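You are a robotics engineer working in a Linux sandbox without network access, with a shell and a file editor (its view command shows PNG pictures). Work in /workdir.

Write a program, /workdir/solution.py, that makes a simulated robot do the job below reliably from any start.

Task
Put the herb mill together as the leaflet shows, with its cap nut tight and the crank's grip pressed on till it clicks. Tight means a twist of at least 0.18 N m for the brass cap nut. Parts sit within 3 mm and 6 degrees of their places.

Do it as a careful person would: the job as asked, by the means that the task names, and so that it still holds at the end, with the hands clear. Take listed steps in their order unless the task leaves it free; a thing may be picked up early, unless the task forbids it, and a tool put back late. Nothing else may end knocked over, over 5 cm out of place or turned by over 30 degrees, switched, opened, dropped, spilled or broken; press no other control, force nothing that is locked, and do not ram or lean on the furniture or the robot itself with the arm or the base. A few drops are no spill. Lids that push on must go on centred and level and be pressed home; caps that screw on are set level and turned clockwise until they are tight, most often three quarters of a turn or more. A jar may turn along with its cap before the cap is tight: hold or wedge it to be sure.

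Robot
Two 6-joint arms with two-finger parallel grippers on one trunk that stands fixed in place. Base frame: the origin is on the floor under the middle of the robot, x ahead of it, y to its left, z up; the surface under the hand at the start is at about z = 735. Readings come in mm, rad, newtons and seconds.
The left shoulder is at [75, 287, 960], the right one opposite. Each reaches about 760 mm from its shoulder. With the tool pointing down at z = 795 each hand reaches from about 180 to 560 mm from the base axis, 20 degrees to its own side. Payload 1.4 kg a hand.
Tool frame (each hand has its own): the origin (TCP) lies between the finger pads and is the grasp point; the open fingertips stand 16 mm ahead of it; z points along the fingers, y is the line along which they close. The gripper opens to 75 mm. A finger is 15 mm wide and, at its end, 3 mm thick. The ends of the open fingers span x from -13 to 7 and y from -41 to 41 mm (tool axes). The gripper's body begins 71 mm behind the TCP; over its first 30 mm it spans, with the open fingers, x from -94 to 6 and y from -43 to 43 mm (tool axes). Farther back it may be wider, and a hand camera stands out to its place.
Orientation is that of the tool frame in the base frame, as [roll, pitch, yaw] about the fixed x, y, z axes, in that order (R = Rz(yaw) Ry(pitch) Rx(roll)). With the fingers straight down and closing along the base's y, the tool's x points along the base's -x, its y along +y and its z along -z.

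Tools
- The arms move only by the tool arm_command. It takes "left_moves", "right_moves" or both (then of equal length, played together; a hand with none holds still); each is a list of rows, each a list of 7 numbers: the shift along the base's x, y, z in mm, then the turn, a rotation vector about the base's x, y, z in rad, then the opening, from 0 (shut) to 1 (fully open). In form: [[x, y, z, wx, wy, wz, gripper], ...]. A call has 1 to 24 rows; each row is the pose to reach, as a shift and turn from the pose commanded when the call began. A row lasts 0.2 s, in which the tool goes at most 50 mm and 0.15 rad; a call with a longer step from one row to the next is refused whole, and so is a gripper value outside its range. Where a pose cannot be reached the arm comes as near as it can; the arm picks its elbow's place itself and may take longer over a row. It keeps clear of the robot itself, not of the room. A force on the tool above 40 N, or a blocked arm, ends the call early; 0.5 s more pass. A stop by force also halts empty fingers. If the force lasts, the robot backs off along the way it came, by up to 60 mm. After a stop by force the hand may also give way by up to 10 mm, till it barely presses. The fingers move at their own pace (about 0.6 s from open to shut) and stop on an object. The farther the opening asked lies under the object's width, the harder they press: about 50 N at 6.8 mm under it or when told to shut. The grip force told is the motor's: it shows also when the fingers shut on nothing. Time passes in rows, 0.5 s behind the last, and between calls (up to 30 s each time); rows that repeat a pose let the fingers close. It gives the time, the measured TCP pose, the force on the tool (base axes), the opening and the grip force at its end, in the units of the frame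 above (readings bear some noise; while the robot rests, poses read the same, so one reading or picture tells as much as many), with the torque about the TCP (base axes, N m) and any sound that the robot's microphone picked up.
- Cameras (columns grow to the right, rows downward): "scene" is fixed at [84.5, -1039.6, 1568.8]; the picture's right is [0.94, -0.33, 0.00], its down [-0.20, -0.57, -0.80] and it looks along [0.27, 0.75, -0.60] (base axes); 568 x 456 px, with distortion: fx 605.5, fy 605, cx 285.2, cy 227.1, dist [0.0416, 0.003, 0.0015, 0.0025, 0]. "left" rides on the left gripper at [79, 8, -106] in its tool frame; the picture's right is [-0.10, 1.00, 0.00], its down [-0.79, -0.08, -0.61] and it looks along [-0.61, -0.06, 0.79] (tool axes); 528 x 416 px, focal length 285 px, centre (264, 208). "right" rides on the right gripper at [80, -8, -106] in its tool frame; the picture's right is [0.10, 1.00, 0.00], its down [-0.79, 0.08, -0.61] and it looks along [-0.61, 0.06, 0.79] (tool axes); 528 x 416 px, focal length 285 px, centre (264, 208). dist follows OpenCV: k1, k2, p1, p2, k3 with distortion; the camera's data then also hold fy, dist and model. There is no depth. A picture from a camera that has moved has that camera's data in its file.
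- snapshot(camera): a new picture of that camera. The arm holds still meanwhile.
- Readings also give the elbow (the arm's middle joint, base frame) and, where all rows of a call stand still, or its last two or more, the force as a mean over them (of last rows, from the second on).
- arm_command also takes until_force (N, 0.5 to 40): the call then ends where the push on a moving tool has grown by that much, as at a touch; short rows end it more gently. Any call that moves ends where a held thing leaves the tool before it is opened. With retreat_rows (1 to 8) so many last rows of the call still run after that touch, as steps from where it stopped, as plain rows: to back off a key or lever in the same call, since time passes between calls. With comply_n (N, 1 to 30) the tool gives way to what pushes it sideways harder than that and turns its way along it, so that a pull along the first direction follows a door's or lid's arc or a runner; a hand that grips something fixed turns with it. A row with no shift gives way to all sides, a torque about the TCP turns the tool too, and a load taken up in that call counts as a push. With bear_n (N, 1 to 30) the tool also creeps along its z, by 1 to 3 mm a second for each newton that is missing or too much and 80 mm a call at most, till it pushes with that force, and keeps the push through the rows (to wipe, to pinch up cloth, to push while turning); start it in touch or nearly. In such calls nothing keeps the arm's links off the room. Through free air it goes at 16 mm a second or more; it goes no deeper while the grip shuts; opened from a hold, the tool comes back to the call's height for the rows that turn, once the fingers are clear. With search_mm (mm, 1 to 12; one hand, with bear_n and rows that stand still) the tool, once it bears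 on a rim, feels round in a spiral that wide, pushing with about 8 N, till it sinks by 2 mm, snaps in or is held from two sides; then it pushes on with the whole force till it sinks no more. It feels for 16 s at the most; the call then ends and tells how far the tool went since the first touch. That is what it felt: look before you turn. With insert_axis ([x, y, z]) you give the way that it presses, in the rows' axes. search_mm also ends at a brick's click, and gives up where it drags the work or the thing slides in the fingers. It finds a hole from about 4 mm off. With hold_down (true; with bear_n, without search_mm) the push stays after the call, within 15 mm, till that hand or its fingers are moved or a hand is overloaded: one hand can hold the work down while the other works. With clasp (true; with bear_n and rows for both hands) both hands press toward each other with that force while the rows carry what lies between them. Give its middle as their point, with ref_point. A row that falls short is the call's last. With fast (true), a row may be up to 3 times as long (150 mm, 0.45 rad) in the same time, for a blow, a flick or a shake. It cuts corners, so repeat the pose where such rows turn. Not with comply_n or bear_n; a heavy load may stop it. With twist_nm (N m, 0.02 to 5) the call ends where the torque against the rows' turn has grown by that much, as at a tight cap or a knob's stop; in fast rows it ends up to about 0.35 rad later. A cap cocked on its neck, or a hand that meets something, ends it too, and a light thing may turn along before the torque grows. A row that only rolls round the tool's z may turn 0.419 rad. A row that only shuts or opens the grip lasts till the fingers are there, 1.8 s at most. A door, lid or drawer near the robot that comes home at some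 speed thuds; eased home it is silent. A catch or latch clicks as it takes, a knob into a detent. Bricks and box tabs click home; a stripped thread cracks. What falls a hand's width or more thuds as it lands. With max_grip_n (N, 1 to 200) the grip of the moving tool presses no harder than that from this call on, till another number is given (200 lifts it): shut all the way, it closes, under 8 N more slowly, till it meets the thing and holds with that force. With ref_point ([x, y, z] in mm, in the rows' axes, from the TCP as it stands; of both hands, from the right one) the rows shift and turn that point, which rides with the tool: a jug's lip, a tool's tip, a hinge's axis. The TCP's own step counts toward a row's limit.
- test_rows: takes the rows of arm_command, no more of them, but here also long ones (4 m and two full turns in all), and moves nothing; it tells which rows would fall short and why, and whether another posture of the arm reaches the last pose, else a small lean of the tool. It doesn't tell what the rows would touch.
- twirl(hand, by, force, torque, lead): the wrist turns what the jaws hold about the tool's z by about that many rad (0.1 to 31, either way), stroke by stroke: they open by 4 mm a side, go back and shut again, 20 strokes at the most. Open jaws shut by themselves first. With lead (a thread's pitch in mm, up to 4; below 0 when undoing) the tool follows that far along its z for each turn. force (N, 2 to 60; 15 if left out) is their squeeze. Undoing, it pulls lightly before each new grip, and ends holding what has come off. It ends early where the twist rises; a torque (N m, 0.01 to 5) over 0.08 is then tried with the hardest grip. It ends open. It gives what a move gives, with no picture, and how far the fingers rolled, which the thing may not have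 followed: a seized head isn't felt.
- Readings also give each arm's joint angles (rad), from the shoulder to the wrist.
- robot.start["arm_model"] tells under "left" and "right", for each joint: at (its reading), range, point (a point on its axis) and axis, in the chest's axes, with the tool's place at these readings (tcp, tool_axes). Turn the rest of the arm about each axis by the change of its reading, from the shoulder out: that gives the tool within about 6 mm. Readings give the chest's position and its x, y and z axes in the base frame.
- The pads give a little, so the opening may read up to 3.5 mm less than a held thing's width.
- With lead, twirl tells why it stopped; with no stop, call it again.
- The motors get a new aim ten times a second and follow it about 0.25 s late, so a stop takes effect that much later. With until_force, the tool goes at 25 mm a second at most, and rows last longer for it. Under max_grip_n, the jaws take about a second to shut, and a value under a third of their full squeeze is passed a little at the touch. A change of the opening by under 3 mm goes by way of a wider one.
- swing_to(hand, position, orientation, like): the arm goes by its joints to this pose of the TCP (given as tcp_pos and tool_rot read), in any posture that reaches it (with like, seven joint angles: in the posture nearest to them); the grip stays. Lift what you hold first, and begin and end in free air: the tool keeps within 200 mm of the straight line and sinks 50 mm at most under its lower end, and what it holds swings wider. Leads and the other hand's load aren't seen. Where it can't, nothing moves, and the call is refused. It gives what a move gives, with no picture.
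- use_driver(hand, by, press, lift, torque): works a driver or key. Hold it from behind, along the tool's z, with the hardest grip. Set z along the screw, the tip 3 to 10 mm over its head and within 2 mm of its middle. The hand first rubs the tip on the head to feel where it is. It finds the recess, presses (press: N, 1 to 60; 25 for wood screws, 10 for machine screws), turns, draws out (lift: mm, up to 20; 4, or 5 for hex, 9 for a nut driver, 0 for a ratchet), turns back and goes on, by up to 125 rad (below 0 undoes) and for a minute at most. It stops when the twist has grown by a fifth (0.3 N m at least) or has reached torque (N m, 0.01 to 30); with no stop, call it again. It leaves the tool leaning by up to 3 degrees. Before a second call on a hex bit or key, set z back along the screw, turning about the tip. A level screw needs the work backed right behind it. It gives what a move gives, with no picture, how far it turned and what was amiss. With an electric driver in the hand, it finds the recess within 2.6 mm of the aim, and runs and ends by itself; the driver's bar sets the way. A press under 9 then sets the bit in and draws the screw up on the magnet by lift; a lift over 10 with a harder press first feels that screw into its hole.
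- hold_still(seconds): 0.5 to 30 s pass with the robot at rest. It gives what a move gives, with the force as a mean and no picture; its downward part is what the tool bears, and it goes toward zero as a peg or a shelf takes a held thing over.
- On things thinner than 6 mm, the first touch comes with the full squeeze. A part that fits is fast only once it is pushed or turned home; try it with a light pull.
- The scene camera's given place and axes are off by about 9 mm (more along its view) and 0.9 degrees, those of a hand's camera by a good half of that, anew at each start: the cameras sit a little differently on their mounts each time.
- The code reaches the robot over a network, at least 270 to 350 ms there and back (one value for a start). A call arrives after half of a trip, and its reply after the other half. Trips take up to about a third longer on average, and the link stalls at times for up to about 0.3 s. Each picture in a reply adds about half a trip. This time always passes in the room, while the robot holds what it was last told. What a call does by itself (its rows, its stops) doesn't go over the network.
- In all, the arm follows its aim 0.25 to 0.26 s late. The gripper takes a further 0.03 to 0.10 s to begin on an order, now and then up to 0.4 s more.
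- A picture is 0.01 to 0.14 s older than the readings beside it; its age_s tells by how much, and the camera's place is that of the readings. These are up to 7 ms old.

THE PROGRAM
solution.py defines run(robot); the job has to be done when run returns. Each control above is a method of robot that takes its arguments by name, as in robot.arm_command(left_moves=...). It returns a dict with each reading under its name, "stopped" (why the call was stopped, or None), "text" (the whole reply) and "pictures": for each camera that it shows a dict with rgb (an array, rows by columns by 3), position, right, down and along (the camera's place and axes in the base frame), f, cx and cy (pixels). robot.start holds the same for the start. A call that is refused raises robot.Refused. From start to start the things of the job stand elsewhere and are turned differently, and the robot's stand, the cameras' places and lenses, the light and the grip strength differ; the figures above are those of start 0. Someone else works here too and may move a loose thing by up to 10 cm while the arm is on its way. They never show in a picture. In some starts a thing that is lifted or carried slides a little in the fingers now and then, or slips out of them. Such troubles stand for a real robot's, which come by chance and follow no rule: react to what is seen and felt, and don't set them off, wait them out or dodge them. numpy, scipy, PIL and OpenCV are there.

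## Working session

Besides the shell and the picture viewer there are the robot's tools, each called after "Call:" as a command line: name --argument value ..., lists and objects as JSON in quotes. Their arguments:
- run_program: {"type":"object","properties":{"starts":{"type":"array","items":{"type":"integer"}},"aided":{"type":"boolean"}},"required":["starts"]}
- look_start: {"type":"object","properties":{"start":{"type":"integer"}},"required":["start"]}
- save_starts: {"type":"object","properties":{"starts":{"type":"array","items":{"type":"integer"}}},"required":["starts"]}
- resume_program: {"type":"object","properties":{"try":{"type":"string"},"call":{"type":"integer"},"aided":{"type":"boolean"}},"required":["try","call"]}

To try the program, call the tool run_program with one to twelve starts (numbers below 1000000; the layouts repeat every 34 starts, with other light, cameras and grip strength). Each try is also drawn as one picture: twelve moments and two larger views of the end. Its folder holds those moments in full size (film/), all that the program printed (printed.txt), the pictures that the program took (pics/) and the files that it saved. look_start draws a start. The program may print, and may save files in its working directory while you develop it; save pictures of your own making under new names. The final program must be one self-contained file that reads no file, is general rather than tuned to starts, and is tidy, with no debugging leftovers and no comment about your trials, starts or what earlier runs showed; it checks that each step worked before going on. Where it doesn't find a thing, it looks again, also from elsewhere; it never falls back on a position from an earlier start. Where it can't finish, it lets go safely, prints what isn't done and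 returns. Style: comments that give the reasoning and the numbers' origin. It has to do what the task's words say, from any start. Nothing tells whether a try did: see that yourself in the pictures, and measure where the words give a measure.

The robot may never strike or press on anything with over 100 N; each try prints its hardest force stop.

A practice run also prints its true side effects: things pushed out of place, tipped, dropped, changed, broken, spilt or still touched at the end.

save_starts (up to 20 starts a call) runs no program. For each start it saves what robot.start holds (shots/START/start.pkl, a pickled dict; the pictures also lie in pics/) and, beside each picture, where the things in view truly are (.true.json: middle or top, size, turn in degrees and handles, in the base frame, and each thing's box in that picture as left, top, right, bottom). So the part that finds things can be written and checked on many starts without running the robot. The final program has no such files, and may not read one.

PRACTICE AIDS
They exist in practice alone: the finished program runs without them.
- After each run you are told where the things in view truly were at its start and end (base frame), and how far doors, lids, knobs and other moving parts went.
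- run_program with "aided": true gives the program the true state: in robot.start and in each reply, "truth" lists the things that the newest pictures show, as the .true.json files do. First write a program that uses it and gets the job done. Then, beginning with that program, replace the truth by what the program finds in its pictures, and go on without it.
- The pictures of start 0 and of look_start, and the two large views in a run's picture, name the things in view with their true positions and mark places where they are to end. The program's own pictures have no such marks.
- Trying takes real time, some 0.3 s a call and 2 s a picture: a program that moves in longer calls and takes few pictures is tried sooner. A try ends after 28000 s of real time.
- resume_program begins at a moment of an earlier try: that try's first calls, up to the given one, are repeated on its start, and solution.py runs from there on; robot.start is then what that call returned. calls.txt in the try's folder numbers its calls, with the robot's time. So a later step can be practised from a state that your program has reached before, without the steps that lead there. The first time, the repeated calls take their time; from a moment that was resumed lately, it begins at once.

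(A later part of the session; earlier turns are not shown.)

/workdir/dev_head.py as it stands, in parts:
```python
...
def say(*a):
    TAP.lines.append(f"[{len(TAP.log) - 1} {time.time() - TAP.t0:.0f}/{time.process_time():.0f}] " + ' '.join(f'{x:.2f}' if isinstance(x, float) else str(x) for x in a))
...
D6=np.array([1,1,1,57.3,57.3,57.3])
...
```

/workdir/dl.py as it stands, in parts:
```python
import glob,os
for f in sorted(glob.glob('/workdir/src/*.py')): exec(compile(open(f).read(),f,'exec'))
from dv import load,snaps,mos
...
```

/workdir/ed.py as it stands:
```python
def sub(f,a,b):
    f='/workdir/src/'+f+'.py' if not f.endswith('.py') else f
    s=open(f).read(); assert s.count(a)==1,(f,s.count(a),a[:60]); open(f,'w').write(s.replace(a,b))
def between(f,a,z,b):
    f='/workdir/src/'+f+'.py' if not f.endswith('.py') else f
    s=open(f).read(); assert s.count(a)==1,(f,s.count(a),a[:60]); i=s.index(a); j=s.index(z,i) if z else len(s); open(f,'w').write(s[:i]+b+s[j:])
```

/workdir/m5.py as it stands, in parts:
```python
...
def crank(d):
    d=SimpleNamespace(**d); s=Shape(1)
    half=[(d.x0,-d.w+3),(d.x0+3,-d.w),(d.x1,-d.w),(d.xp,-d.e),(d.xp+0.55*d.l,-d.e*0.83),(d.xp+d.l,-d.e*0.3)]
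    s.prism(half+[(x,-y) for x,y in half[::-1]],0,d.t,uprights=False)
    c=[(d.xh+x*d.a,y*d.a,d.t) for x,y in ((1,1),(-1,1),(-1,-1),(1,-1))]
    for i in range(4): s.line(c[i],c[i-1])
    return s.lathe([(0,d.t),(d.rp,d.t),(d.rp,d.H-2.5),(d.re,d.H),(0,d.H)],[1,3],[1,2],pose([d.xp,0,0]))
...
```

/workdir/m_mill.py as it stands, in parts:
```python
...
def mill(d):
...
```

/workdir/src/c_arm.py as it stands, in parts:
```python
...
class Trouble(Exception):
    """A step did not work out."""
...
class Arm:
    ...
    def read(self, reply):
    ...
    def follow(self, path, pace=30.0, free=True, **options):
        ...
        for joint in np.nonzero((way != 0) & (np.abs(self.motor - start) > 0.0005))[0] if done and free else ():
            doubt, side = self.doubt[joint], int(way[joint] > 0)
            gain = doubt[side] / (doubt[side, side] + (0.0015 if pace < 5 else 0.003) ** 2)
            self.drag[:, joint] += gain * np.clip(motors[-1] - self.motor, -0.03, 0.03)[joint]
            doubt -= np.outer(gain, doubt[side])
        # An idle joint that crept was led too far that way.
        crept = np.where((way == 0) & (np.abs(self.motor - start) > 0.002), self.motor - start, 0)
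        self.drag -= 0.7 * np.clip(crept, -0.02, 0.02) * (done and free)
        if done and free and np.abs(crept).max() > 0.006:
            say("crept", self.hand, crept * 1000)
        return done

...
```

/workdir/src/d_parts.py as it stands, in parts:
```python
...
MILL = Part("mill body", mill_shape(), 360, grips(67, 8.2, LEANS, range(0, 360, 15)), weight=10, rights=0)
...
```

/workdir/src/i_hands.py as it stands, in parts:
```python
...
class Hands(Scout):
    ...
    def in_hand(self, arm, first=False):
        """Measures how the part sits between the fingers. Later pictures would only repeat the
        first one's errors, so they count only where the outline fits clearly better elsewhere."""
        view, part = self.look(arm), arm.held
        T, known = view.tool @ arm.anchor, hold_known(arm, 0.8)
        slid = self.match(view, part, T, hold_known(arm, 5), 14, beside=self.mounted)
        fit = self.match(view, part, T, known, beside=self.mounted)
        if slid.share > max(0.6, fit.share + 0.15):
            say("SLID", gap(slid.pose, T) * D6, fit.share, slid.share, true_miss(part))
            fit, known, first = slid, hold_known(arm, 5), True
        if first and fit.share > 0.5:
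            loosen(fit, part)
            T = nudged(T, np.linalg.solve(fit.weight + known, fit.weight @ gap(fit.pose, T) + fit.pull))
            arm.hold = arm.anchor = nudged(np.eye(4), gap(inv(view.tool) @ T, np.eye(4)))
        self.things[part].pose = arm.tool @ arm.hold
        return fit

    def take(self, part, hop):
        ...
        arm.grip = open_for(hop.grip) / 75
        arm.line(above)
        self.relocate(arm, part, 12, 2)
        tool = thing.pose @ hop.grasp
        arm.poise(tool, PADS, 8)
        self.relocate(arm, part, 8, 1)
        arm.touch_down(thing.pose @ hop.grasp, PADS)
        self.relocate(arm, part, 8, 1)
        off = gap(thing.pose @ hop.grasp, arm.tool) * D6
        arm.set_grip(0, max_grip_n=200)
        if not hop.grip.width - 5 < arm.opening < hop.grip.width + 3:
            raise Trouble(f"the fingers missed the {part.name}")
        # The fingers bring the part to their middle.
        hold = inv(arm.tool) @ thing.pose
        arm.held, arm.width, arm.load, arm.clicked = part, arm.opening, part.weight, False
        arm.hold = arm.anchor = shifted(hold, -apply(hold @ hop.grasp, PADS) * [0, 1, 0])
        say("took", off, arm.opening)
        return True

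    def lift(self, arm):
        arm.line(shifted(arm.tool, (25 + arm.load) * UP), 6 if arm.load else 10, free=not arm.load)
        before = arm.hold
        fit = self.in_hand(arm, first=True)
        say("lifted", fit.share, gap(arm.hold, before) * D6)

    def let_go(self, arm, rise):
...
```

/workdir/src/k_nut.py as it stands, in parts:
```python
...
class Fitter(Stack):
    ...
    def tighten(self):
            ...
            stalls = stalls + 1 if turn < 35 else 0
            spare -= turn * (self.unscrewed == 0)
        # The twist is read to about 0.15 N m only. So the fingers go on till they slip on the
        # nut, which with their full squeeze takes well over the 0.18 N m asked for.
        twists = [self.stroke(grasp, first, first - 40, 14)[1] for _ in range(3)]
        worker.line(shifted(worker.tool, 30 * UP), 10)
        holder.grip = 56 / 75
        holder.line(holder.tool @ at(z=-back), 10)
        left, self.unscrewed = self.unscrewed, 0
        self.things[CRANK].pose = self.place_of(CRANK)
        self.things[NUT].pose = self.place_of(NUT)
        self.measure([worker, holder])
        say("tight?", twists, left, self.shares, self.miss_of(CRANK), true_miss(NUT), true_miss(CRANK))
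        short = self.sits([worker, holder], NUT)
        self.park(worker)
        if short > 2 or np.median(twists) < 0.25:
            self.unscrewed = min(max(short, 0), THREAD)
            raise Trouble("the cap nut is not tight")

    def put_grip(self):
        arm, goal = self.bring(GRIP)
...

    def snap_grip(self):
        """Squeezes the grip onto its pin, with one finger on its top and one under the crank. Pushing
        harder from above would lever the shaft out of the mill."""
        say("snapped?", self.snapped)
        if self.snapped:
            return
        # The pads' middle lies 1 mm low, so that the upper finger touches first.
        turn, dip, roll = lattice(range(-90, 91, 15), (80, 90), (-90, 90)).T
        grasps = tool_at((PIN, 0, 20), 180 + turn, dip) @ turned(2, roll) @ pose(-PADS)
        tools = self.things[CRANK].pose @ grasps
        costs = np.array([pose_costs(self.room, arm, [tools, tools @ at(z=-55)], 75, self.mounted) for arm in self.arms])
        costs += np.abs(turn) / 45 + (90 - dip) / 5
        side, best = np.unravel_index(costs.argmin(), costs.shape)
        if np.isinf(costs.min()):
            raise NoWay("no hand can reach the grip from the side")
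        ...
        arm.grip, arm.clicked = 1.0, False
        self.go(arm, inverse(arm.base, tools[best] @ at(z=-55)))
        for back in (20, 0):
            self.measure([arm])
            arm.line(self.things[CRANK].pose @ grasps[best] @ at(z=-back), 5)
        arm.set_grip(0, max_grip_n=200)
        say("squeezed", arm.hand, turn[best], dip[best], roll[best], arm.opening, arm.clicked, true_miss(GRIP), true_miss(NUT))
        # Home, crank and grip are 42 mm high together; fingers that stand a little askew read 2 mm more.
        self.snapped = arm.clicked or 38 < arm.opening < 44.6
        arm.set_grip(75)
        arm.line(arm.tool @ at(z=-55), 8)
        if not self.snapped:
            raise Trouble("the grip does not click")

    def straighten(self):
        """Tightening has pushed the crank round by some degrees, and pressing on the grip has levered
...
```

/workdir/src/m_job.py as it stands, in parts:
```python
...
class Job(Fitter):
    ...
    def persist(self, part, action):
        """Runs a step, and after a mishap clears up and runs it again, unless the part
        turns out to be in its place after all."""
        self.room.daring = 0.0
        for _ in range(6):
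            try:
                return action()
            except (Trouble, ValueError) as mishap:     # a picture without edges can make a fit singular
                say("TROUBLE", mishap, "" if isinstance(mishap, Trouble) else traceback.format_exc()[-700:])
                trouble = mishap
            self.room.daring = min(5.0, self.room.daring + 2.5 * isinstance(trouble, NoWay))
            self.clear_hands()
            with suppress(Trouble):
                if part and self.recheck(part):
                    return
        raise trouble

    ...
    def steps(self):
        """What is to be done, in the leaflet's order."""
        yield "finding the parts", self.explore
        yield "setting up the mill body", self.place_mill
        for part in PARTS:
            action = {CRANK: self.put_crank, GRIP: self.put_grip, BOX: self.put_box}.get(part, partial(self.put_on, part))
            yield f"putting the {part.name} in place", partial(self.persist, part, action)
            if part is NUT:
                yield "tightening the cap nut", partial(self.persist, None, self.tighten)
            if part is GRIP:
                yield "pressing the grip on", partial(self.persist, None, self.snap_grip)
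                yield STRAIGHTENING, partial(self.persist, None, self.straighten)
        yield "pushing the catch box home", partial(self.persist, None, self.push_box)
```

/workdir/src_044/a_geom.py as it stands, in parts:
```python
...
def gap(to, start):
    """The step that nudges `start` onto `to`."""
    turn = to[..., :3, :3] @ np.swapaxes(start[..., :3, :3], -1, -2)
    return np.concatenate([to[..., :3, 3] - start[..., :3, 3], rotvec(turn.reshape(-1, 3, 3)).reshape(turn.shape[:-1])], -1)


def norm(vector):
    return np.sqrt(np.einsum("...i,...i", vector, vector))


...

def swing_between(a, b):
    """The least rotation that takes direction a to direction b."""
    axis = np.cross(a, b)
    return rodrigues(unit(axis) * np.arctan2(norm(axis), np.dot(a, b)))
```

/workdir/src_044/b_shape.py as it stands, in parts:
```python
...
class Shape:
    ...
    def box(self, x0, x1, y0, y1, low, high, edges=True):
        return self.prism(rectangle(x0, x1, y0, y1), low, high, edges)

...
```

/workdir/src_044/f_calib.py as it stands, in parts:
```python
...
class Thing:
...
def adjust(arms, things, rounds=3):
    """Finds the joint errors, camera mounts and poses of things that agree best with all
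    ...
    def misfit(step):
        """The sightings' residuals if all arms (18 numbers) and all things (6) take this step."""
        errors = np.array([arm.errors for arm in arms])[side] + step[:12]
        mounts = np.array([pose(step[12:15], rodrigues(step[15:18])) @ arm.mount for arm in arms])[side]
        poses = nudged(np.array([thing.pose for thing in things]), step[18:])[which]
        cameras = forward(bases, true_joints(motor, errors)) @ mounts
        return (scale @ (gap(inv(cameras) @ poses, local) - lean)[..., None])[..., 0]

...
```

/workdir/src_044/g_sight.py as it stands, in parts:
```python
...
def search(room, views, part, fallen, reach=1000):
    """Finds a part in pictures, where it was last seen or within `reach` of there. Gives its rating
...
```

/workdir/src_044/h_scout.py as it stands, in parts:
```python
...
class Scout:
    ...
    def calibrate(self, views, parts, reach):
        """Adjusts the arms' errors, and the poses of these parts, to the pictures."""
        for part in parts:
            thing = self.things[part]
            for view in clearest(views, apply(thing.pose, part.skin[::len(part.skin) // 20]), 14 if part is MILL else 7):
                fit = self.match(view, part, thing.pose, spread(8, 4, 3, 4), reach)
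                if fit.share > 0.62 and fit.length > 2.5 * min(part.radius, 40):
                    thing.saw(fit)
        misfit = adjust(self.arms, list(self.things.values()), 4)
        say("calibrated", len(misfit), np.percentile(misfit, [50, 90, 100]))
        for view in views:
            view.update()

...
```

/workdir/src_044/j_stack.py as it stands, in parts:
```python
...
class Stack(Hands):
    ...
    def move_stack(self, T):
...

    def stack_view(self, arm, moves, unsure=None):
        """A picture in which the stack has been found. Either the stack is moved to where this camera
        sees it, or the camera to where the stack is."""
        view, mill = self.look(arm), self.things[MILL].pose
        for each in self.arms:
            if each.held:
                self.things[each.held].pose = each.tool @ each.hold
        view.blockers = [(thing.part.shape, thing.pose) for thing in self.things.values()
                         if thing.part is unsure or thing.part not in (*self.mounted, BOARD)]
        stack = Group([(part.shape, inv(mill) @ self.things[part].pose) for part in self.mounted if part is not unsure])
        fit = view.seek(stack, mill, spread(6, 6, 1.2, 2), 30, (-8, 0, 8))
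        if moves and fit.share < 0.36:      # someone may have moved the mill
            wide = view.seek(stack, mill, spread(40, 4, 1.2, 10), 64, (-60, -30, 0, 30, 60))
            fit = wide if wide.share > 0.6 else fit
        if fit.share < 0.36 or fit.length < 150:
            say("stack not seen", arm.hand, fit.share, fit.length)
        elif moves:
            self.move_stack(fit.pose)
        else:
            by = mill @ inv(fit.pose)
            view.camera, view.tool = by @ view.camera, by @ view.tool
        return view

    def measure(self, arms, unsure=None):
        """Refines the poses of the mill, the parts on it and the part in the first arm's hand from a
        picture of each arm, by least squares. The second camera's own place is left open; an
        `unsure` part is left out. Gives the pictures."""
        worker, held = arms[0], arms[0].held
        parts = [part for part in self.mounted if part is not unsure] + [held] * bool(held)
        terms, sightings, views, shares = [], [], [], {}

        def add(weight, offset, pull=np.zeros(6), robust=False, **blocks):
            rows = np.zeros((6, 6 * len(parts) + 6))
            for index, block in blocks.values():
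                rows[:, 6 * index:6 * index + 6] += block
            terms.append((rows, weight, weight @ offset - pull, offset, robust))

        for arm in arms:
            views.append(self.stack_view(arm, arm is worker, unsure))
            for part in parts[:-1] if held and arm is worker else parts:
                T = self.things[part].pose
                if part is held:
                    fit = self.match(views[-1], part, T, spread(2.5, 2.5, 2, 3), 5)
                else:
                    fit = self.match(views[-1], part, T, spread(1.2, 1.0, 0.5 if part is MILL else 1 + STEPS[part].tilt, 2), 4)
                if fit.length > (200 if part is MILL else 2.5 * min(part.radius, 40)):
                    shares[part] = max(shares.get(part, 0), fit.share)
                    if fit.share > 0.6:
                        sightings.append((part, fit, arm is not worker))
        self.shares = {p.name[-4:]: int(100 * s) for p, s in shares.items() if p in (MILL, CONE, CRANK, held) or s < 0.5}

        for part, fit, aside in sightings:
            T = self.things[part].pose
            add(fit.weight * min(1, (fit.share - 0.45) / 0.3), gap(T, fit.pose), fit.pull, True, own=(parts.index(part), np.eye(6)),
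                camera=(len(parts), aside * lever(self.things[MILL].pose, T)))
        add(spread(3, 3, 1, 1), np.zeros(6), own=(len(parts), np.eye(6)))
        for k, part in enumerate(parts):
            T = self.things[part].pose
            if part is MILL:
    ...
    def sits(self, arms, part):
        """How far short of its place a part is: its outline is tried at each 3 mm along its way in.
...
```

```bash
cd /workdir; cat src/e_view.py src/f_calib.py
```

```text
# ---------------------------------------------------------------------------
# Seeing: a shape's edges are laid over a picture and its pose is moved till they fit.
# ---------------------------------------------------------------------------

def spread(sideways, height, tilt, spin):
    """How well a pose is known, as the inverse variances of a nudge: mm, mm, degrees, degrees."""
    return np.diag(np.r_[sideways, sideways, height, np.radians([tilt, tilt, spin])] ** -2.0)


class View:
    """A hand camera's picture, with the arm's readings at that time."""

    def __init__(self, arm, picture):
        self.arm, self.motor = arm, arm.motor
        self.rgb = np.asarray(picture["rgb"])
        self.focal, self.centre = picture["f"], np.array([picture["cx"], picture["cy"]])
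        # The square root evens out the contrast between light and shade.
        self.image = cv2.GaussianBlur(np.sqrt(self.rgb.astype(np.float32)) * 16, (0, 0), 0.6)
        self.pieces = hand_pieces(arm.opening)
        self.blockers = []      # (shape, pose) of other things that may hide an edge
        self.update()

    def update(self):
        """Places the camera as the arm's calibration now has it."""
        self.tool = forward(self.arm.base, true_joints(self.motor, self.arm.errors))
        self.camera = self.tool @ self.arm.mount

    @property
    def eye(self):
        return self.camera[:3, 3]

    def project(self, points):
        local = apply(inv(self.camera), points)
        return self.centre + self.focal * local[..., :2] / np.maximum(local[..., 2:], 1)

    def ray(self, pixel):
        return unit(np.r_[(pixel - self.centre) / self.focal, 1]) @ self.camera[:3, :3].T

    def shrunk(self, factor):
        """The same picture with fewer pixels, in which a rough guess of an outline still finds its edges."""
        small = copy.copy(self)
        small.rgb = small.image = cv2.resize(self.image, None, fx=1 / factor, fy=1 / factor, interpolation=cv2.INTER_AREA)
        small.focal, small.centre = self.focal / factor, self.centre / factor
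        vars(small).pop("edge_maps", None)
        return small

    @cached_property
    def hulls(self):
        stand = apply(inv(self.tool), list(itertools.product(*STAND.T)))
        return [planes_of(piece) for piece in self.pieces + [stand]]

    def add_hand(self, arm):
        """The other hand hides things too."""
        self.hulls = self.hulls + [planes_of(apply(inv(self.tool) @ arm.tool, piece)) for piece in hand_pieces(arm.opening)]

    def shows(self, points):
        """Which points lie in the picture and aren't behind the hand or another thing."""
        pixels = self.project(points)
        shown = ((pixels > 4) & (pixels < np.array(self.rgb.shape[1::-1]) - 4)).all(-1)
        ends, eye = apply(inv(self.tool), points), self.arm.mount[:3, 3]
        for planes in self.hulls if shown.any() else ():
            start, rate = planes[:, :3] @ eye + planes[:, 3] - 0.8, planes[:, :3] @ (ends[shown] - eye).T
            crossing = -start[:, None] / np.where(np.abs(rate) < 1e-9, 1e-9, rate)
            enter, leave = np.where(rate < 0, crossing, 0).max(0), np.where(rate >= 0, crossing, 1).min(0)
            shown[shown] = enter >= np.minimum(leave, 1)
        rays = unit(points - self.eye)
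        for shape, T in self.blockers:
            way = T[:3, :3] @ shape.middle + T[:3, 3] - self.eye
            near = shown & (way @ way - (rays @ way) ** 2 < shape.radius ** 2)
            if near.any():
                back = inv(T)
                shown[near] = ~shape.hides(apply(back, points[near]), apply(back, self.eye))
        return shown

    @cached_property
    def tints(self):
        """Per pixel, the logarithms of red and of blue over green, which shade leaves alone, and of green."""
        return np.log(cv2.GaussianBlur(self.rgb.astype(np.float32), (0, 0), 0.8) + 4) @ np.float32([[1, 0, 0], [-1, -1, 1], [0, 1, 0]])

    @cached_property
    def busy(self):
        """Per pixel, how many edges are near (0 to 1)."""
        return np.minimum(cv2.GaussianBlur(self.edge_maps[::2, 64:-64, 64:-64].mean(0, dtype=np.float32), (0, 0), 5) / 30, 1)

    def sample(self, image, points):
        """An image's values at those of the points that show, and which these are."""
        shown = self.shows(points)
        col, row = self.project(points[shown]).astype(int).T
        return image[row, col], shown

    def outline(self, shape, T, most=None):
        """A shape's visible edge points (in its own frame) and their planes' normals."""
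        points, normals = shape.contour(apply(inv(T), self.eye), most)
        shown = self.shows(apply(T, points))
        return points[shown], normals[shown]

    def across(self, T, normals):
        return unit((normals @ T[:3, :3].T @ self.camera[:3, :3])[:, :2])

    def edges(self, pixels, across, reach):
        """Per point, how far along `across` the likeliest edge lies, and how clear it is (0 to 1)."""
        steps = np.arange(-reach - 1, reach + 1.01, 0.5)
        lines = pixels[:, None] + steps[:, None] * across[:, None] - 0.5
        strip = 0
        for aside in (-1, 0, 1):
            spots = (lines + aside * (across[:, ::-1] * [1, -1])[:, None]).astype(np.float32)
            strip = strip + cv2.remap(self.image, spots, None, cv2.INTER_CUBIC, borderMode=cv2.BORDER_REPLICATE) / 3
        slope = norm(strip[:, 2:] - strip[:, :-2])
        before, here, after = slope[:, :-2], slope[:, 1:-1], slope[:, 2:]
        peak = (here >= before) & (here > after)
        offset = np.where(peak, steps[2:-2] + 0.25 * (before - after) / np.minimum(before - 2 * here + after, -1e-6), 0)
        clear = peak * here / (here + 8)
        best = np.arange(len(pixels)), (clear * np.exp(-0.5 * (offset / (0.6 * reach)) ** 2)).argmax(1)
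        return offset[best], clear[best]

    @cached_property
    def edge_maps(self):
        """For 12 directions, how clearly an edge runs across that direction at each pixel."""
        gx, gy = cv2.Scharr(self.image, -1, 1, 0) / 32, cv2.Scharr(self.image, -1, 0, 1) / 32
        xx, xy, yy = (gx * gx).sum(2), (gx * gy).sum(2), (gy * gy).sum(2)
        slopes = [np.sqrt(np.maximum(xx * c * c + 2 * xy * c * s + yy * s * s, 0))
                  for c, s in [(float(np.cos(a)), float(np.sin(a))) for a in np.arange(12) * np.pi / 12]]
        maps = []
        for k in range(12):
            excess = np.maximum(slopes[k] - slopes[k - 6], 0)
            maps.append(np.pad(cv2.GaussianBlur(excess / (excess + 5) * 255, (0, 0), 1.0).astype(np.uint8), 64))
        return np.array(maps)

    def slide(self, shape, T, reach):
        """Slides a shape's outline by up to `reach` pixels to where most edges lie under it.
        Gives the match (0 to 1) and the pose shifted across the line of sight."""
        points, normals = self.outline(shape, T, 200)
        if len(points) < 12:
            return 0.0, T
        pick = np.linspace(0, len(points) - 1, min(len(points), 160)).astype(int)
        pixels = self.project(apply(T, points[pick]))
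        ways = np.round(heading(self.across(T, normals[pick])) / 15).astype(int) % 12
        total = np.zeros((2 * reach + 1,) * 2, np.float32)
        for (col, row), way in zip(pixels.astype(int) + 64 - reach, ways):
            total += self.edge_maps[way, row:row + 2 * reach + 1, col:col + 2 * reach + 1]
        row, col = np.unravel_index(total.argmax(), total.shape)
        middle = apply(T, points.mean(0))
        ray = self.ray(self.project(middle) + [col - reach, row - reach])
        return total.max() / 255 / len(pick), shifted(T, self.eye + ray * norm(middle - self.eye) - middle)

    def fit(self, shape, T, known, reaches=(4, 3, 2, 1.5, 1.5), expected=None):
        """Moves a pose till the shape's edges lie on those of the picture; `known` holds it near
        the expected pose. Gives the pose, the share of the outline that fits, and what this
        picture alone says about a nudge from it (normal equations `weight`, `pull`)."""
        expected = T if expected is None else expected
        fit = SimpleNamespace(pose=T, share=0.0, length=0.0, weight=np.zeros((6, 6)), pull=np.zeros(6), view=self)
        stretch = 0.0
        for count, reach in enumerate(reaches):
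            if count % 2 == 0:
                points, normals = self.outline(shape, fit.pose)
            if len(points) < 10:
                break
            placed, across = apply(fit.pose, points), self.across(fit.pose, normals)
            spokes = placed - placed.mean(0)
            placed = placed + stretch * spokes
            offset, clear = self.edges(self.project(placed), across, reach)
            local = apply(inv(self.camera), placed)
            scale = self.focal / local[:, 2:]
            slope = np.c_[across, -(across * local[:, :2]).sum(1) / local[:, 2]] * scale @ self.camera[:3, :3].T
            rows = np.c_[slope, np.cross(placed - fit.pose[:3, 3], slope), (slope * spokes).sum(1)]
            # Neighbouring points err alike: 8 pixels of outline count as one reading, good to 0.3 pixels.
            span = shape.spacing * scale[:, 0]
            weights = clear / (1 + (offset / (0.3 * reach)) ** 2) * span / 8 / 0.3 ** 2
            weight, pull = (rows.T * weights) @ rows, (rows.T * weights) @ offset
            # Blur and glare make an outline up to 0.3 pixels too wide or narrow, so its size is
            # left a little free; otherwise it would be taken for a change in distance.
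            stiffness = (0.002 + 0.25 / np.mean(norm(spokes) * scale[:, 0])) ** -2
            own, shared, rest = weight[6, 6] + stiffness, weight[6, :6], pull[6] - stiffness * stretch
            fit.weight, pull = weight[:6, :6] - np.outer(shared, shared) / own, pull[:6] - shared * rest / own
            step = np.linalg.solve(fit.weight + known, pull + known @ gap(expected, fit.pose))
            growth = (rest - shared @ step) / own
            fit.pose, fit.pull, stretch = nudged(fit.pose, step), pull - fit.weight @ step, stretch + growth
            fit.length = span.sum()
            fit.share = np.mean(np.minimum(clear / 0.4, 1) * (np.abs(offset - rows @ np.r_[step, growth]) < 0.7))
        return fit

    def seek(self, shape, T, known, reach, depths=(0,), expected=None):
        """Slides a shape to its likeliest place, at several distances, and fits it there. After a
        short reach, a fit that stays near T is preferred."""
        points = apply(T, self.outline(shape, T)[0])
        large = len(points) and np.ptp(self.project(points), axis=0).max() > 200
        sight = unit(points.mean(0) - self.eye) if len(points) else UP
        slides = sorted((self.slide(shape, shifted(T, sight * far), reach) for far in depths), key=lambda found: -found[0])
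        starts = [(start, 0) for _, start in slides[:2] if reach] + [(T, 0.06)] * (reach <= 10)
        reaches = (9, 7, 5, 4) * bool(large and reach > 10) + (4, 3, 3, 2, 2, 1.5, 1.5)
        fits = [(self.fit(shape, start, known, reaches, T if expected is None else expected), bonus) for start, bonus in starts]
        return max(fits, key=lambda found: found[0].share + found[1])[0]


# ---------------------------------------------------------------------------
# Calibration. The readings are off by a few degrees and the cameras sit loosely. Both errors
# stay the same within a start, so they follow from seeing the same things from several poses.
# ---------------------------------------------------------------------------

ERROR_SIZES = np.radians([1.0, 1.3, 1.4, 2.2, 1.4, 1.8, 0.001, 0.3, 0.4, 0.8, 0.001, 0.001])     # offsets, sags


class Thing:
    """A part at one place, with the pictures that show it there."""

    def __init__(self, part, T, known=spread(200, 8, 10, 60)):
        self.part, self.pose, self.sightings = part, T, []
        self.guess, self.known = T, known       # unless told otherwise: on the table, the board or its edge

    @property
    def middle(self):
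        return apply(self.pose, self.part.middle)

    def saw(self, fit):
        """Keeps a fit, in the camera's axes. The arm model leaves the camera's place open by
        0.6 mm and 0.15 degrees, which is added to the fit's own doubt."""
        back = inv(fit.view.camera)
        axes = np.kron(np.eye(2), back[:3, :3])
        local = back @ fit.pose
        doubt = axes @ np.linalg.inv(fit.weight + spread(100, 100, 60, 60)) @ axes.T
        lever = np.eye(6)
        lever[:3, 3:] = np.cross(local[:3, 3], np.eye(3))
        shake = lever @ np.linalg.inv(spread(0.6, 0.6, 0.15, 0.15)) @ lever.T
        self.sightings.append(SimpleNamespace(
            arm=fit.view.arm, motor=fit.view.motor, local=local, lean=doubt @ axes @ fit.pull,
            scale=np.linalg.cholesky(np.linalg.inv(doubt + shake)).T))


def find_mount(view):
    """Places the camera on its hand by the open fingers' outline. It may sit 15 mm from where
    it is said to be, but is turned by only half a degree."""
    arm, shape = view.arm, finger_edges(view.arm.opening)
    hulls, view.hulls = view.hulls, []
    sight = unit(view.tool[:3, 3] - view.eye)
    tries = sorted((view.slide(shape, shifted(view.tool, sight * far), 40) for far in np.arange(-16, 16.1, 1.5)),
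                   key=lambda found: -found[0])
    fit = max((view.fit(shape, T, spread(8, 8, 0.3, 0.3), (4, 3, 3, 2, 2, 1.5, 1.5)) for _, T in tries[:3]),
              key=lambda fit: fit.share)
    view.hulls = hulls
    if fit.share > 0.6:
        arm.mount = arm.mount_seen = inv(fit.pose) @ view.camera
    return fit.share > 0.6


def adjust(arms, things, rounds=3):
    """Finds the joint errors, camera mounts and poses of things that agree best with all
    sightings (Gauss-Newton; a sighting that disagrees with the rest counts less)."""
    things = [thing for thing in things if thing.sightings]
    seen = [(k, s) for k, thing in enumerate(things) for s in thing.sightings]
    which, side = np.array([k for k, _ in seen]), np.array([arms.index(s.arm) for _, s in seen])
    motor, local, lean, scale = (np.array([getattr(s, key) for _, s in seen]) for key in ("motor", "local", "lean", "scale"))
    bases, rows = np.array([arm.base for arm in arms])[side], np.arange(len(seen))

    def misfit(step):
        """The sightings' residuals if all arms (18 numbers) and all things (6) take this step."""
        errors = np.array([arm.errors for arm in arms])[side] + step[:12]
        mounts = np.array([pose(step[12:15], rodrigues(step[15:18])) @ arm.mount for arm in arms])[side]
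        poses = nudged(np.array([thing.pose for thing in things]), step[18:])[which]
        cameras = forward(bases, true_joints(motor, errors)) @ mounts
        return (scale @ (gap(inv(cameras) @ poses, local) - lean)[..., None])[..., 0]

    for _ in range(rounds):
        residual = misfit(np.zeros(24))
        slopes = np.stack([(misfit(1e-5 * step) - residual) / 1e-5 for step in np.eye(24)], -1)
        J = np.zeros((len(seen), 6, 36 + 6 * len(things)))
        for k in range(24):
            J[rows, :, 18 * side + k if k < 18 else 18 + 6 * which + k] = slopes[..., k]
        trust = 1 / np.sqrt(1 + (residual ** 2).sum(1) / max(20, 3 * np.median((residual ** 2).sum(1))))
        J, residual = (J * trust[:, None, None]).reshape(6 * len(seen), -1), (residual * trust[:, None]).ravel()
        # The fingers fix the mount about the TCP.
        known = [np.r_[ERROR_SIZES ** -2.0, spread(0.5, 0.5, 0.4, 0.4).diagonal()] for arm in arms]
        known += [thing.known.diagonal() for thing in things]
        back = [np.r_[USUAL_ERRORS - arm.errors, gap(arm.mount_seen @ inv(arm.mount), np.eye(4))] for arm in arms]
        back += [gap(thing.guess, thing.pose) for thing in things]
        known, back = np.concatenate(known), np.concatenate(back)
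        step = np.linalg.solve(J.T @ J + np.diag(known), known * back - J.T @ residual)
        for arm, own in zip(arms, step[:36].reshape(2, 18)):
            arm.errors = arm.errors + own[:12]
            arm.mount = pose(own[12:15], rodrigues(own[15:])) @ arm.mount
        for thing, own in zip(things, step[36:].reshape(-1, 6)):
            thing.pose = nudged(thing.pose, own)
    return norm(misfit(np.zeros(24)))
```

```bash
cd /workdir; cat src/g_sight.py
```

```text
# ---------------------------------------------------------------------------
# Finding things. The board comes first: its wood is the measure for all colours, and its
# outline gives a first calibration.
# ---------------------------------------------------------------------------

def wood_of(views):
    """The board's tint in a camera's pictures. The board always lies right in front of the robot."""
    middle = lattice(span(360, 450, 6), span(-250, 250, 6), [BOARD_TOP])
    return np.median(np.vstack([view.sample(view.tints, middle)[0] for view in views]), 0)


def alike(tints, colour, width):
    """From 1 where a tint is within the widths of a colour, to 0 at twice that."""
    off = (tints - np.float32(colour)) / np.float32(width)
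    return np.clip(2 - np.sqrt(np.einsum("...i,...i", off, off)), 0, 1)


def find_board(arms, views):
    masks = []
    for view in views:
        masks.append(copy.copy(view))
        wood = alike(view.tints, view.arm.wood, (0.1, 0.13, 0.7))
        masks[-1].image = cv2.GaussianBlur(np.dstack([wood * 60] * 3), (0, 0), 1)
    ground = lattice(span(150, 750, 10), span(-600, 600, 10), [BOARD_TOP])
    votes = np.zeros(len(ground))
    for mask in masks:
        wood, shown = mask.sample(mask.image[..., 0], ground)
        votes[shown] += wood - 25
    tries = at(*lattice(span(280, 530, 10), span(-170, 170, 10), [TABLE], (-5, 0, 5)).T)
    T = max(tries, key=lambda T: votes[(np.abs(apply(inv(T), ground)[:, :2]) < (150, 400)).all(1)].sum())
    board = Thing(BOARD, T, spread(50, 0.3, 0.05, 10))
    top = Shape(6.0).convex(np.eye(4, 3)).loop(rectangle(*BOARD_BLOCKS[0][:4]), BOARD_TOP - TABLE)
    for reaches in ((30, 24, 18, 12, 9, 6, 4, 3), (14, 9, 6, 4, 3, 2), (6, 4, 3, 2)):
        board.sightings = []
        for mask in masks:
            mask.update()
            fit = mask.fit(top, board.pose, spread(30, 15, 3, 3), reaches)
            if fit.share > 0.4:
                board.saw(fit)
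        if len(board.sightings) < 3:
            raise Trouble("the work board is not to be seen")
        adjust(arms, [board])
    for view in views:
        view.update()
    return board


def table_of(views, board):
    behind = apply(board.pose, lattice(span(165, 220, 6), span(-380, 380, 10), [0]))
    return np.median(np.vstack([view.sample(view.tints, behind)[0] for view in views]), 0)


# Tints of the materials less that of the board's wood, and how much they vary, as the cameras show them.
RED, BRASS = ((1.0, 0.05, -1.3), (0.45, 0.3, 1.3)), ((0.15, -1.0, -0.6), (0.2, 0.45, 1.1))
BROWN, BEECH = ((0.23, -0.1, -1.0), (0.15, 0.27, 0.8)), ((0.14, -0.22, -0.2), (0.08, 0.14, 0.7))
STEEL, BLACK = ((-0.12, 0.14, -0.8), (0.1, 0.13, 0.6)), ((-0.17, 0.25, -1.1), (0.15, 0.2, 0.8))
WHITE = ((-0.14, 0.23, 0.4), (0.07, 0.1, 0.5))
# Large and striking things first: where one of them is, no smaller one can be.
COLOURS = {HOPPER: [RED], MILL: [BROWN, BLACK], LID: [BROWN, STEEL], BOX: [BROWN], SCREEN: [BRASS], CRANK: [BLACK, STEEL],
           RING: [STEEL], CONE: [STEEL, BLACK], NUT: [BRASS], SPACER: [WHITE], GRIP: [BEECH]}


def likeness(view, colours):
    """Per pixel, how much it looks like one of these materials and not like the table."""
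    like = np.max([alike(view.tints, view.arm.wood + colour, width) for colour, width in colours], 0)
    return like * (1 - alike(view.tints, view.arm.table, (0.035, 0.04, 0.3)))


def find_leaflet(views, board):
    """It stands behind the board, and is moved till it covers most of the white in the pictures."""
    masks = [likeness(view, [WHITE]) - 0.3 for view in views]
    face = np.vstack([span(left, right, 25) for left, right in span(FACE[:2], FACE[2:], 35)])
    T = board.pose @ at(360)
    for size in (4, 2, 2, 1, 1):
        tries = T @ at(*(size * lattice((-8, 0, 8), (-25, 0, 25), [0], (-2, 0, 2))).T)
        votes = np.zeros((len(tries), len(face)))
        for view, mask in zip(views, masks):
            white, shown = view.sample(mask, apply(tries, face).reshape(-1, 3))
            votes.ravel()[shown] += white
        T = tries[votes.sum(1).argmax()]
    return Thing(LEAFLET, T @ at(-15))      # its foot is the dimmest part, and comes out short by that


@cache
def rests_of(part):
    """The ways in which a part can lie on level ground, upright first, with its weight over the origin."""
    found = []
    for turn in [np.eye(4), *turned(1, [90, 180, 270]), *turned(0, [90, 270])][:3 if len(part.spins) > 2 else 6]:
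        T = Room([]).rested(part, turn)
        if all(((part.spins @ inv(T))[:, :3, 2] @ other[2, :3]).max() < 0.9 for other in found):
            found.append(shifted(T, -apply(T, part.balance) * [1, 1, 0] - BOARD_TOP * UP))
    heights = [apply(T, part.balance)[2] for T in found]
    return [T for T, height in zip(found, heights) if T is found[0] or height < min(heights) + 20]


def likely_spots(room, masks, part, centre, reach):
    """Places on the ground where all the pictures show a part's colours, the likeliest first."""
    board = room.things[BOARD].pose[:2, 3]
    axes = span(*np.clip(centre[0] + np.array([-reach, reach]), board[0] - 190, 780), 4), \
        span(*np.clip(centre[1] + np.array([-reach, reach]), board[1] - 560, board[1] + 560), 4)
    spots = lattice(*axes, [0])
    spots[:, 2] = room.ground(spots)
    total, seen = np.zeros((2, len(spots)))
    for view, mask in masks.items():
        # Grey parts have the colour of shadows, but more edges.
        mask = np.pad(mask * view.busy if part in (CRANK, RING, CONE) else mask, 1, constant_values=-1)
        for corners in [apply(T, shape.cloud) for shape, T in view.blockers] + [apply(view.tool, piece) for piece in view.pieces]:
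            outline = cv2.convexHull(np.clip(view.project(corners) + 1, -2000, 2000).astype(np.int32))
            cv2.fillConvexPoly(cv2.polylines(mask, [outline], True, -1, 5), outline, -1)
        col, row = np.clip(view.project(spots + min(part.balance[2], 15) * UP) + 1, 0, np.array(mask.shape[::-1]) - 1).astype(int).T
        over_stand = view.eye[0] + (spots[:, 0] - view.eye[0]) * (view.eye[2] - STAND[1, 2]) / (view.eye[2] - TABLE) > STAND[1, 0] + 3
        shown = over_stand & (mask[row, col] >= 0)
        total += shown * mask[row, col]
        seen += shown
    # A part differs from what is around it; a shadow or a wall doesn't.
    near, wide = (cv2.GaussianBlur((total / (seen + 0.7)).reshape(len(axes[0]), -1), (0, 0), part.radius / cells).ravel()
                  for cells in (16, 4))
    score = (near - wide) * (room.distance(spots + 5 * UP, [LEAFLET], 50) > 40)
    for _ in range(16):
        best = spots[score.argmax()]
        if score.max() > 0.03:
            yield best
        score[norm(spots - best) < 0.6 * part.radius + 20] = 0


def clearest(views, points, count):
    """The pictures that show most of these points, and from nearest."""
    worth = np.array([view.shows(points).mean() ** 2 / norm(view.eye - points.mean(0)) for view in views])
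    return [views[k] for k in np.argsort(-worth)[:count] if worth[k] > worth.max() / 6]


def rating(views, masks, part, T):
    """How well a part's outline and colours agree with the pictures, and its surroundings don't.
    The part itself gets 0.4 to 0.9, other things up to 0.35."""
    body, total, seen = part.body[::len(part.body) // 100], 0.0, 0.0
    for view in views[:4]:
        match, slid = view.slide(part.shape, T, 4)
        fit = view.fit(part.shape, slid, spread(5, 3, 5, 5), (3, 2, 1.5, 1.5))
        like, shown = view.sample(masks[view], apply(fit.pose, body))
        cloud = apply(fit.pose, part.shape.cloud)
        rim = cloud[cv2.convexHull(view.project(cloud).astype(np.float32), returnPoints=False)[:, 0]]
        halo = np.vstack([span(a, b, 8) + 7 * unit(np.cross(b - a, a - view.eye)) for a, b in zip(rim, np.roll(rim, -1, 0))])
        around = view.sample(masks[view], halo)[0]
        total += shown.mean() * match * fit.share * (1 + like.sum() / max(1, len(like))) * (1 - around.sum() / (2 * len(around) + 10))
        seen += shown.mean()
    return total / (seen + 0.4)


def combined(views, part, T, known):
    """The pose that suits the fits in all pictures best. Each camera's place is open by 2 mm."""
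    fits = [fit for fit in (view.seek(part.shape, T, known, 6) for view in views) if fit.share > 0.5]
    weights = [np.linalg.inv(np.linalg.inv(fit.weight + known / 100) + np.linalg.inv(spread(2, 2, 1, 1))) for fit in fits]
    pull = sum((weight @ gap(fit.pose, T) for weight, fit in zip(weights, fits)), np.zeros(6))
    return nudged(T, np.linalg.solve(sum(weights) + known / 4, pull)), fits


def best_yaw(fits, part):
    """The turn that a nearly symmetric part lacks: it is told by the few edges that differ."""
    turns = turned(2, np.arange(0, 360, 90) if part is MILL else np.arange(0, 180, 5))
    votes = np.zeros(len(turns))
    for fit, (k, turn) in itertools.product(fits, enumerate(turns)):
        view, T = fit.view, fit.pose @ turn
        points, normals = view.outline(part.shape, T)
        if part is RING:
            points, normals = (rows[norm(points[:, :2]) > 29] for rows in (points, normals))
        if len(points):
            offset, clear = view.edges(view.project(apply(T, points)), view.across(T, normals), 1.5)
            votes[k] += (clear * (np.abs(offset) < 1) - 0.25).sum() / norm(view.eye - T[:3, 3]) ** 2
    return turns[votes.argmax()]


def guesses(room, views, part, turns, spot):
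    """A few poses near a spot in which a part's outline fits two pictures best."""
    slides, tried = [], []
    # Beside a step of the ground, a small part may lean on it.
    ways = turned(2, np.arange(0, 360, 30))[:, :3, 0]
    uphill = room.ground(spot + 18 * ways) @ ways
    propped = part.radius < 25 and norm(uphill) > 1
    if propped:
        turns = np.vstack([turns, pose(turn=rodrigues(np.radians([[15], [30], [45]]) * unit(np.cross(uphill, UP)))) @ turns[0]])
    for view in views:
        size = part.radius * view.focal / norm(view.eye - spot)       # in pixels
        factor = 4 if size > 130 else 2 if size > 65 else 1
        small = view.shrunk(factor) if factor > 1 else view
        slides += [(*small.slide(part.shape, shifted(turn, spot), int(6 + 0.35 * size / factor)), small) for turn in turns]
    for _, T, view in sorted(slides, key=lambda slide: -slide[0]):
        if len(tried) < 4 + 3 * propped and all(norm(gap(T, other) / [8, 8, 30, 0.4, 0.4, 0.4]) > 1 - propped / 2 for other in tried):
            tried.append(T)
            sight = view.eye - apply(T, part.balance)
            T = shifted(T, -sight * room.height(part, T) / sight[2])
            yield view.seek(part.shape, T if propped else room.rested(part, T), spread(8, 2, 6, 8), 8).pose


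def search(room, views, part, fallen, reach=1000):
    """Finds a part in pictures, where it was last seen or within `reach` of there. Gives its rating
    and pose. A `fallen` part may lie on any side."""
    for view in views:
        view.blockers = [(other.shape, thing.pose) for other, thing in room.things.items() if other not in (part, BOARD)]
    masks = {view: likeness(view, COLOURS[part]) for view in views}
    # A step of yaw moves the outline by about 7 mm.
    turns = np.vstack([turned(2, np.arange(0, 360, 360 if len(part.spins) > 1 and abs(rest[2, 2]) > 0.9 else 400 / part.radius)) @ rest
                       for rest in rests_of(part)[:None if fallen else 1]])
    found, last = [(0.0, None, None)], room.things.get(part)
    if last and (good := clearest(views, apply(last.pose, part.body[::len(part.body) // 20]), 5)):
        T = good[0].seek(part.shape, last.pose, spread(8, 2, 3, 8), 20).pose
        # Having been seen there before counts for a little.
        found.append((rating(good, masks, part, T) + 0.04 - 0.05 * max(0, abs(room.height(part, T)) - 5), T, good))
    for spot in likely_spots(room, masks, part, last.middle if last else (0, 0), reach):
        if max(each[0] for each in found) > 0.5 and (len(found) > 2 or part is MILL):
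            break
        good = clearest(views, spot + 0.6 * part.radius * lattice((-1, 0, 1), (-1, 0, 1), (0.1, 0.7)), 5)
        # A pose that sinks into the ground or hovers is wrong, however well its outline fits.
        found += [(rating(good, masks, part, T) - 0.03 * (tilt_of(T) > 55) - 0.05 * max(0, abs(room.height(part, T)) - 5), T, good)
                  for T in guesses(room, good[:2], part, turns, spot)]
    score, T, good = max(found, key=lambda each: each[0])
    if good:
        T, fits = combined(good, part, T, spread(5, 2, 6, 6))
        if part is SPACER and tilt_of(T) > 135:      # both its ends are alike
            T = T @ pose(part.middle) @ turned(0, 180) @ pose(-part.middle)
        if part in (MILL, RING):
            T = T @ best_yaw(fits, part)
    return score, T
```

```bash
cd /workdir; export OPENBLAS_NUM_THREADS=1; cat > p5.py <<'EOF'
from ed import *
import re
between('a_geom','def swing_between',None,'')
sub('c_arm','''        if done and free and np.abs(crept).max() > 0.006:
            say("crept", self.hand, crept * 1000)
''','')
sub('i_hands','''        off = gap(thing.pose @ hop.grasp, arm.tool) * D6
''','''        say("taking", gap(thing.pose @ hop.grasp, arm.tool) * D6)
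''')
sub('i_hands','''        say("took", off, arm.opening)
''','')
sub('i_hands','''        before = arm.hold
        fit = self.in_hand(arm, first=True)
        say("lifted", fit.share, gap(arm.hold, before) * D6)
''','''        self.in_hand(arm, first=True)
''')
sub('i_hands','''        self.things[part].pose = arm.tool @ arm.hold
        return fit
''','''        self.things[part].pose = arm.tool @ arm.hold
''')
sub('j_stack','terms, sightings, views, shares = [], [], [], {}','terms, sightings, views = [], [], []\n        shares = {}       # dev')
sub('j_stack','''                if fit.length > (200 if part is MILL else 2.5 * min(part.radius, 40)):
                    shares[part] = max(shares.get(part, 0), fit.share)
                    if fit.share > 0.6:
                        sightings.append((part, fit, arm is not worker))
''','''                shares[part] = max(shares.get(part, 0), fit.share * (fit.length > 2.5 * min(part.radius, 40)))       # dev
                if fit.share > 0.6 and fit.length > (200 if part is MILL else 2.5 * min(part.radius, 40)):
                    sightings.append((part, fit, arm is not worker))
''')
sub('j_stack','CRANK, held) or s < 0.5}\n','CRANK, held) or s < 0.5}       # dev\n')
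sub('j_stack','''        if fit.share < 0.36 or fit.length < 150:
            say("stack not seen", arm.hand, fit.share, fit.length)
        elif moves:
            self.move_stack(fit.pose)
        else:
''','''        seen = fit.share >= 0.36 and fit.length >= 150
        seen or say("stack not seen", arm.hand, fit.share, fit.length)       # dev
        if seen and moves:
            self.move_stack(fit.pose)
        elif seen:
''')
sub('h_scout','''        misfit = adjust(self.arms, list(self.things.values()), 4)
        say("calibrated", len(misfit), np.percentile(misfit, [50, 90, 100]))
''','''        adjust(self.arms, list(self.things.values()), 4)
''')
sub('f_calib','''    return norm(misfit(np.zeros(24)))
''','')
sub('k_nut','        left, self.unscrewed = self.unscrewed, 0\n','        self.unscrewed = 0\n')
sub('k_nut','twists, left, self.shares','twists, self.shares')
sub('k_nut','''            raise Trouble("the cap nut is not tight")
''','''            raise Trouble("the cap nut is not tight")
        print(f"The cap nut is down, and has stood a twist of {np.median(twists):.2f} N m.")
''')
between('k_nut','    def snap_grip','        # The pads','''    def snap_grip(self):
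        """Squeezes the grip onto its pin, with one finger on its top and one under the crank. Pushing
        harder from above would lever the shaft out of the mill."""
        if self.snapped:
            print("The grip has clicked as it was put on.")
            return
''')
sub('k_nut','''        self.snapped = arm.clicked or 38 < arm.opening < 44.6
''','''        height = arm.opening
        self.snapped = arm.clicked or 38 < height < 44.6
''')
sub('k_nut','''            raise Trouble("the grip does not click")
''','''            raise Trouble("the grip does not click")
        print("The grip has clicked." if arm.clicked else f"No click was heard, but at {height:.1f} mm the grip is home.")
''')
sub('m_job','''                trouble = mishap
''','''                trouble = mishap
            print(f"Mishap: {trouble}.")
''')
sub('m_job','yield "finding the parts", self.explore','yield "finding the parts", partial(self.persist, None, self.explore)')
EOF
python3 p5.py; cat > strip.py <<'EOF'
import ast,glob,re,sys,builtins
HEAD='''"""Puts the herb mill together, with two soft arms and their hand cameras.

1. The hands survey the table. Each thing is found by its colour and outline, and the same pictures
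   calibrate the arms, whose readings are off by some degrees.
2. The mill body is carried to where both hands can work on it.
3. The parts go on in the leaflet's order: screen, ring burr, cone burr, hopper, lid, spacer, crank,
   cap nut, grip and catch box. One hand lowers a part while the other watches from the side, and
   pictures check that it sits. After a mishap the part is looked for and the step is run again.
4. One hand holds the crank while the other screws the nut tight; the grip is squeezed on till it
   clicks; the box is pushed home.
"""

'''
src=''.join(open(f).read().rstrip('\n')+'\n\n\n' for f in sorted(glob.glob('/workdir/src/*.py')))
lines=src.split('\n'); drop=set()
for n in ast.walk(ast.parse(src)):
    if isinstance(n,ast.Expr) and isinstance(n.value,ast.Call) and getattr(n.value.func,'id','') in ('say','note'):
        drop|=set(range(n.lineno-1,n.end_lineno))
out=HEAD+'\n'.join(l for i,l in enumerate(lines) if i not in drop and not re.search(r'# dev$',l)).rstrip('\n')+'\n'
out=re.sub(r'\n{4,}','\n\n\n',out)
tree=ast.parse(out)
# names that are never read, or never set
loads={n.id for n in ast.walk(tree) if isinstance(n,ast.Name) and isinstance(n.ctx,ast.Load)}|{n.attr for n in ast.walk(tree) if isinstance(n,ast.Attribute) and isinstance(n.ctx,ast.Load)}
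stores={n.id for n in ast.walk(tree) if isinstance(n,ast.Name) and isinstance(n.ctx,ast.Store)}|{n.name for n in ast.walk(tree) if isinstance(n,(ast.FunctionDef,ast.ClassDef))}
stores|={(a.asname or a.name) for n in ast.walk(tree) if isinstance(n,(ast.Import,ast.ImportFrom)) for a in n.names}
attrs={n.attr for n in ast.walk(tree) if isinstance(n,ast.Attribute) and isinstance(n.ctx,ast.Store)}
args={n.arg for n in ast.walk(tree) if isinstance(n,ast.arg)}|{n.name for n in ast.walk(tree) if isinstance(n,ast.ExceptHandler)}
print('unused',sorted((stores|attrs)-loads))
print('undefined',sorted({n.id for n in ast.walk(tree) if isinstance(n,ast.Name)}-stores-args-set(dir(builtins))))
for f in ast.walk(tree):
    if isinstance(f,ast.FunctionDef):
        L={n.id for n in ast.walk(f) if isinstance(n,ast.Name) and isinstance(n.ctx,ast.Load)}
        S={n.id for n in ast.walk(f) if isinstance(n,ast.Name) and isinstance(n.ctx,ast.Store)}|{a.arg for a in f.args.args}
        if S-L-{'_','self'}: print(' local',f.name,S-L-{'_','self'})
print('long',[(i+1,len(l)) for i,l in enumerate(out.split('\n')) if len(l)>132]); print(len(out.split('\n')),'lines')
open(sys.argv[1],'w').write(out)
EOF
python3 strip.py final.py; tail -22 fake.py | cut -c1-220
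```

```text
unused ['_', 'force', 'run']
undefined []
 local arm_spheres {'forearm'}
long [(726, 138), (811, 135), (1065, 140), (1119, 140), (1282, 134), (1315, 134), (1358, 134), (1372, 135), (1510, 133), (1518, 134), (1612, 140), (1756, 148), (2431, 137), (2492, 143), (2510, 133), (2557, 144)]
2644 lines
def explore(W):
    T=TAP.truth
    for a in W.arms: a.resync(); a.follow(park_of(a),40)
    b=T.get('mill work board') or dict(centre=[440,0],yaw=-90); W.things[BOARD]=Thing(BOARD,at(*b['centre'][:2],735,b['yaw']+90))
    l=T.get('mill leaflet'); W.things[LEAFLET]=Thing(LEAFLET,at(*l['centre'][:2],735,l['yaw']+90) if l else W.things[BOARD].pose@at(360))
    for k,P in enumerate(PARTS+[MILL]):
        if P.name not in T: T[P.name]=dict(centre=[330,-420+40*k,750],yaw=0,tilt=0); print('unseen',P.name)
        X=tpose(T[P.name],P)
        if T[P.name]['tilt']>60: X=at(*T[P.name]['centre'],T[P.name]['yaw']-85)@turned(1,90)@pose(-P.middle)
        for f in os.environ.get('FLIP','').split(','):
            if f and P.name.endswith(f.split(':')[0]): X=at(*T[P.name]['centre'],float(f.split(':')[2]))@turned(1,float(f.split(':')[1]))@turned(2,90*(P is RING))@pose(-P.middle)
        W.things[P]=Thing(P,W.room.rested(P,X))
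        if T[P.name]['tilt']==43: W.things[P]=Thing(P,at(*T[P.name]['centre'])@turned(1,41)@pose(-P.middle))
Scout.explore=explore
def identify(W,views,part,*a): W.things[part]=Thing(part,W.room.rested(part,W.things[part].pose)); W.missing.discard(part); return 0.9
Scout.identify=identify
if __name__=='__main__':
    os.chdir('/tmp/fk')
    for st in map(int,sys.argv[1:]):
        t=time.time(); r=Fake(st); run(r); print('##',st,'calls',len(TAP.log),'robot s',r.rows//5,'cpu',int(time.time()-t))
        print('\n'.join(l[:150] for l in TAP.lines if any(w in l for w in (('TROUBLE','Error','GAVE','draw','station') if os.environ.get('Q') else ('TROUBLE','==','Error','station','holder','push ','GAVE','squeezed')))))
        if 'Error' in TAP.lines[-1]: print(TAP.lines[-1])
```

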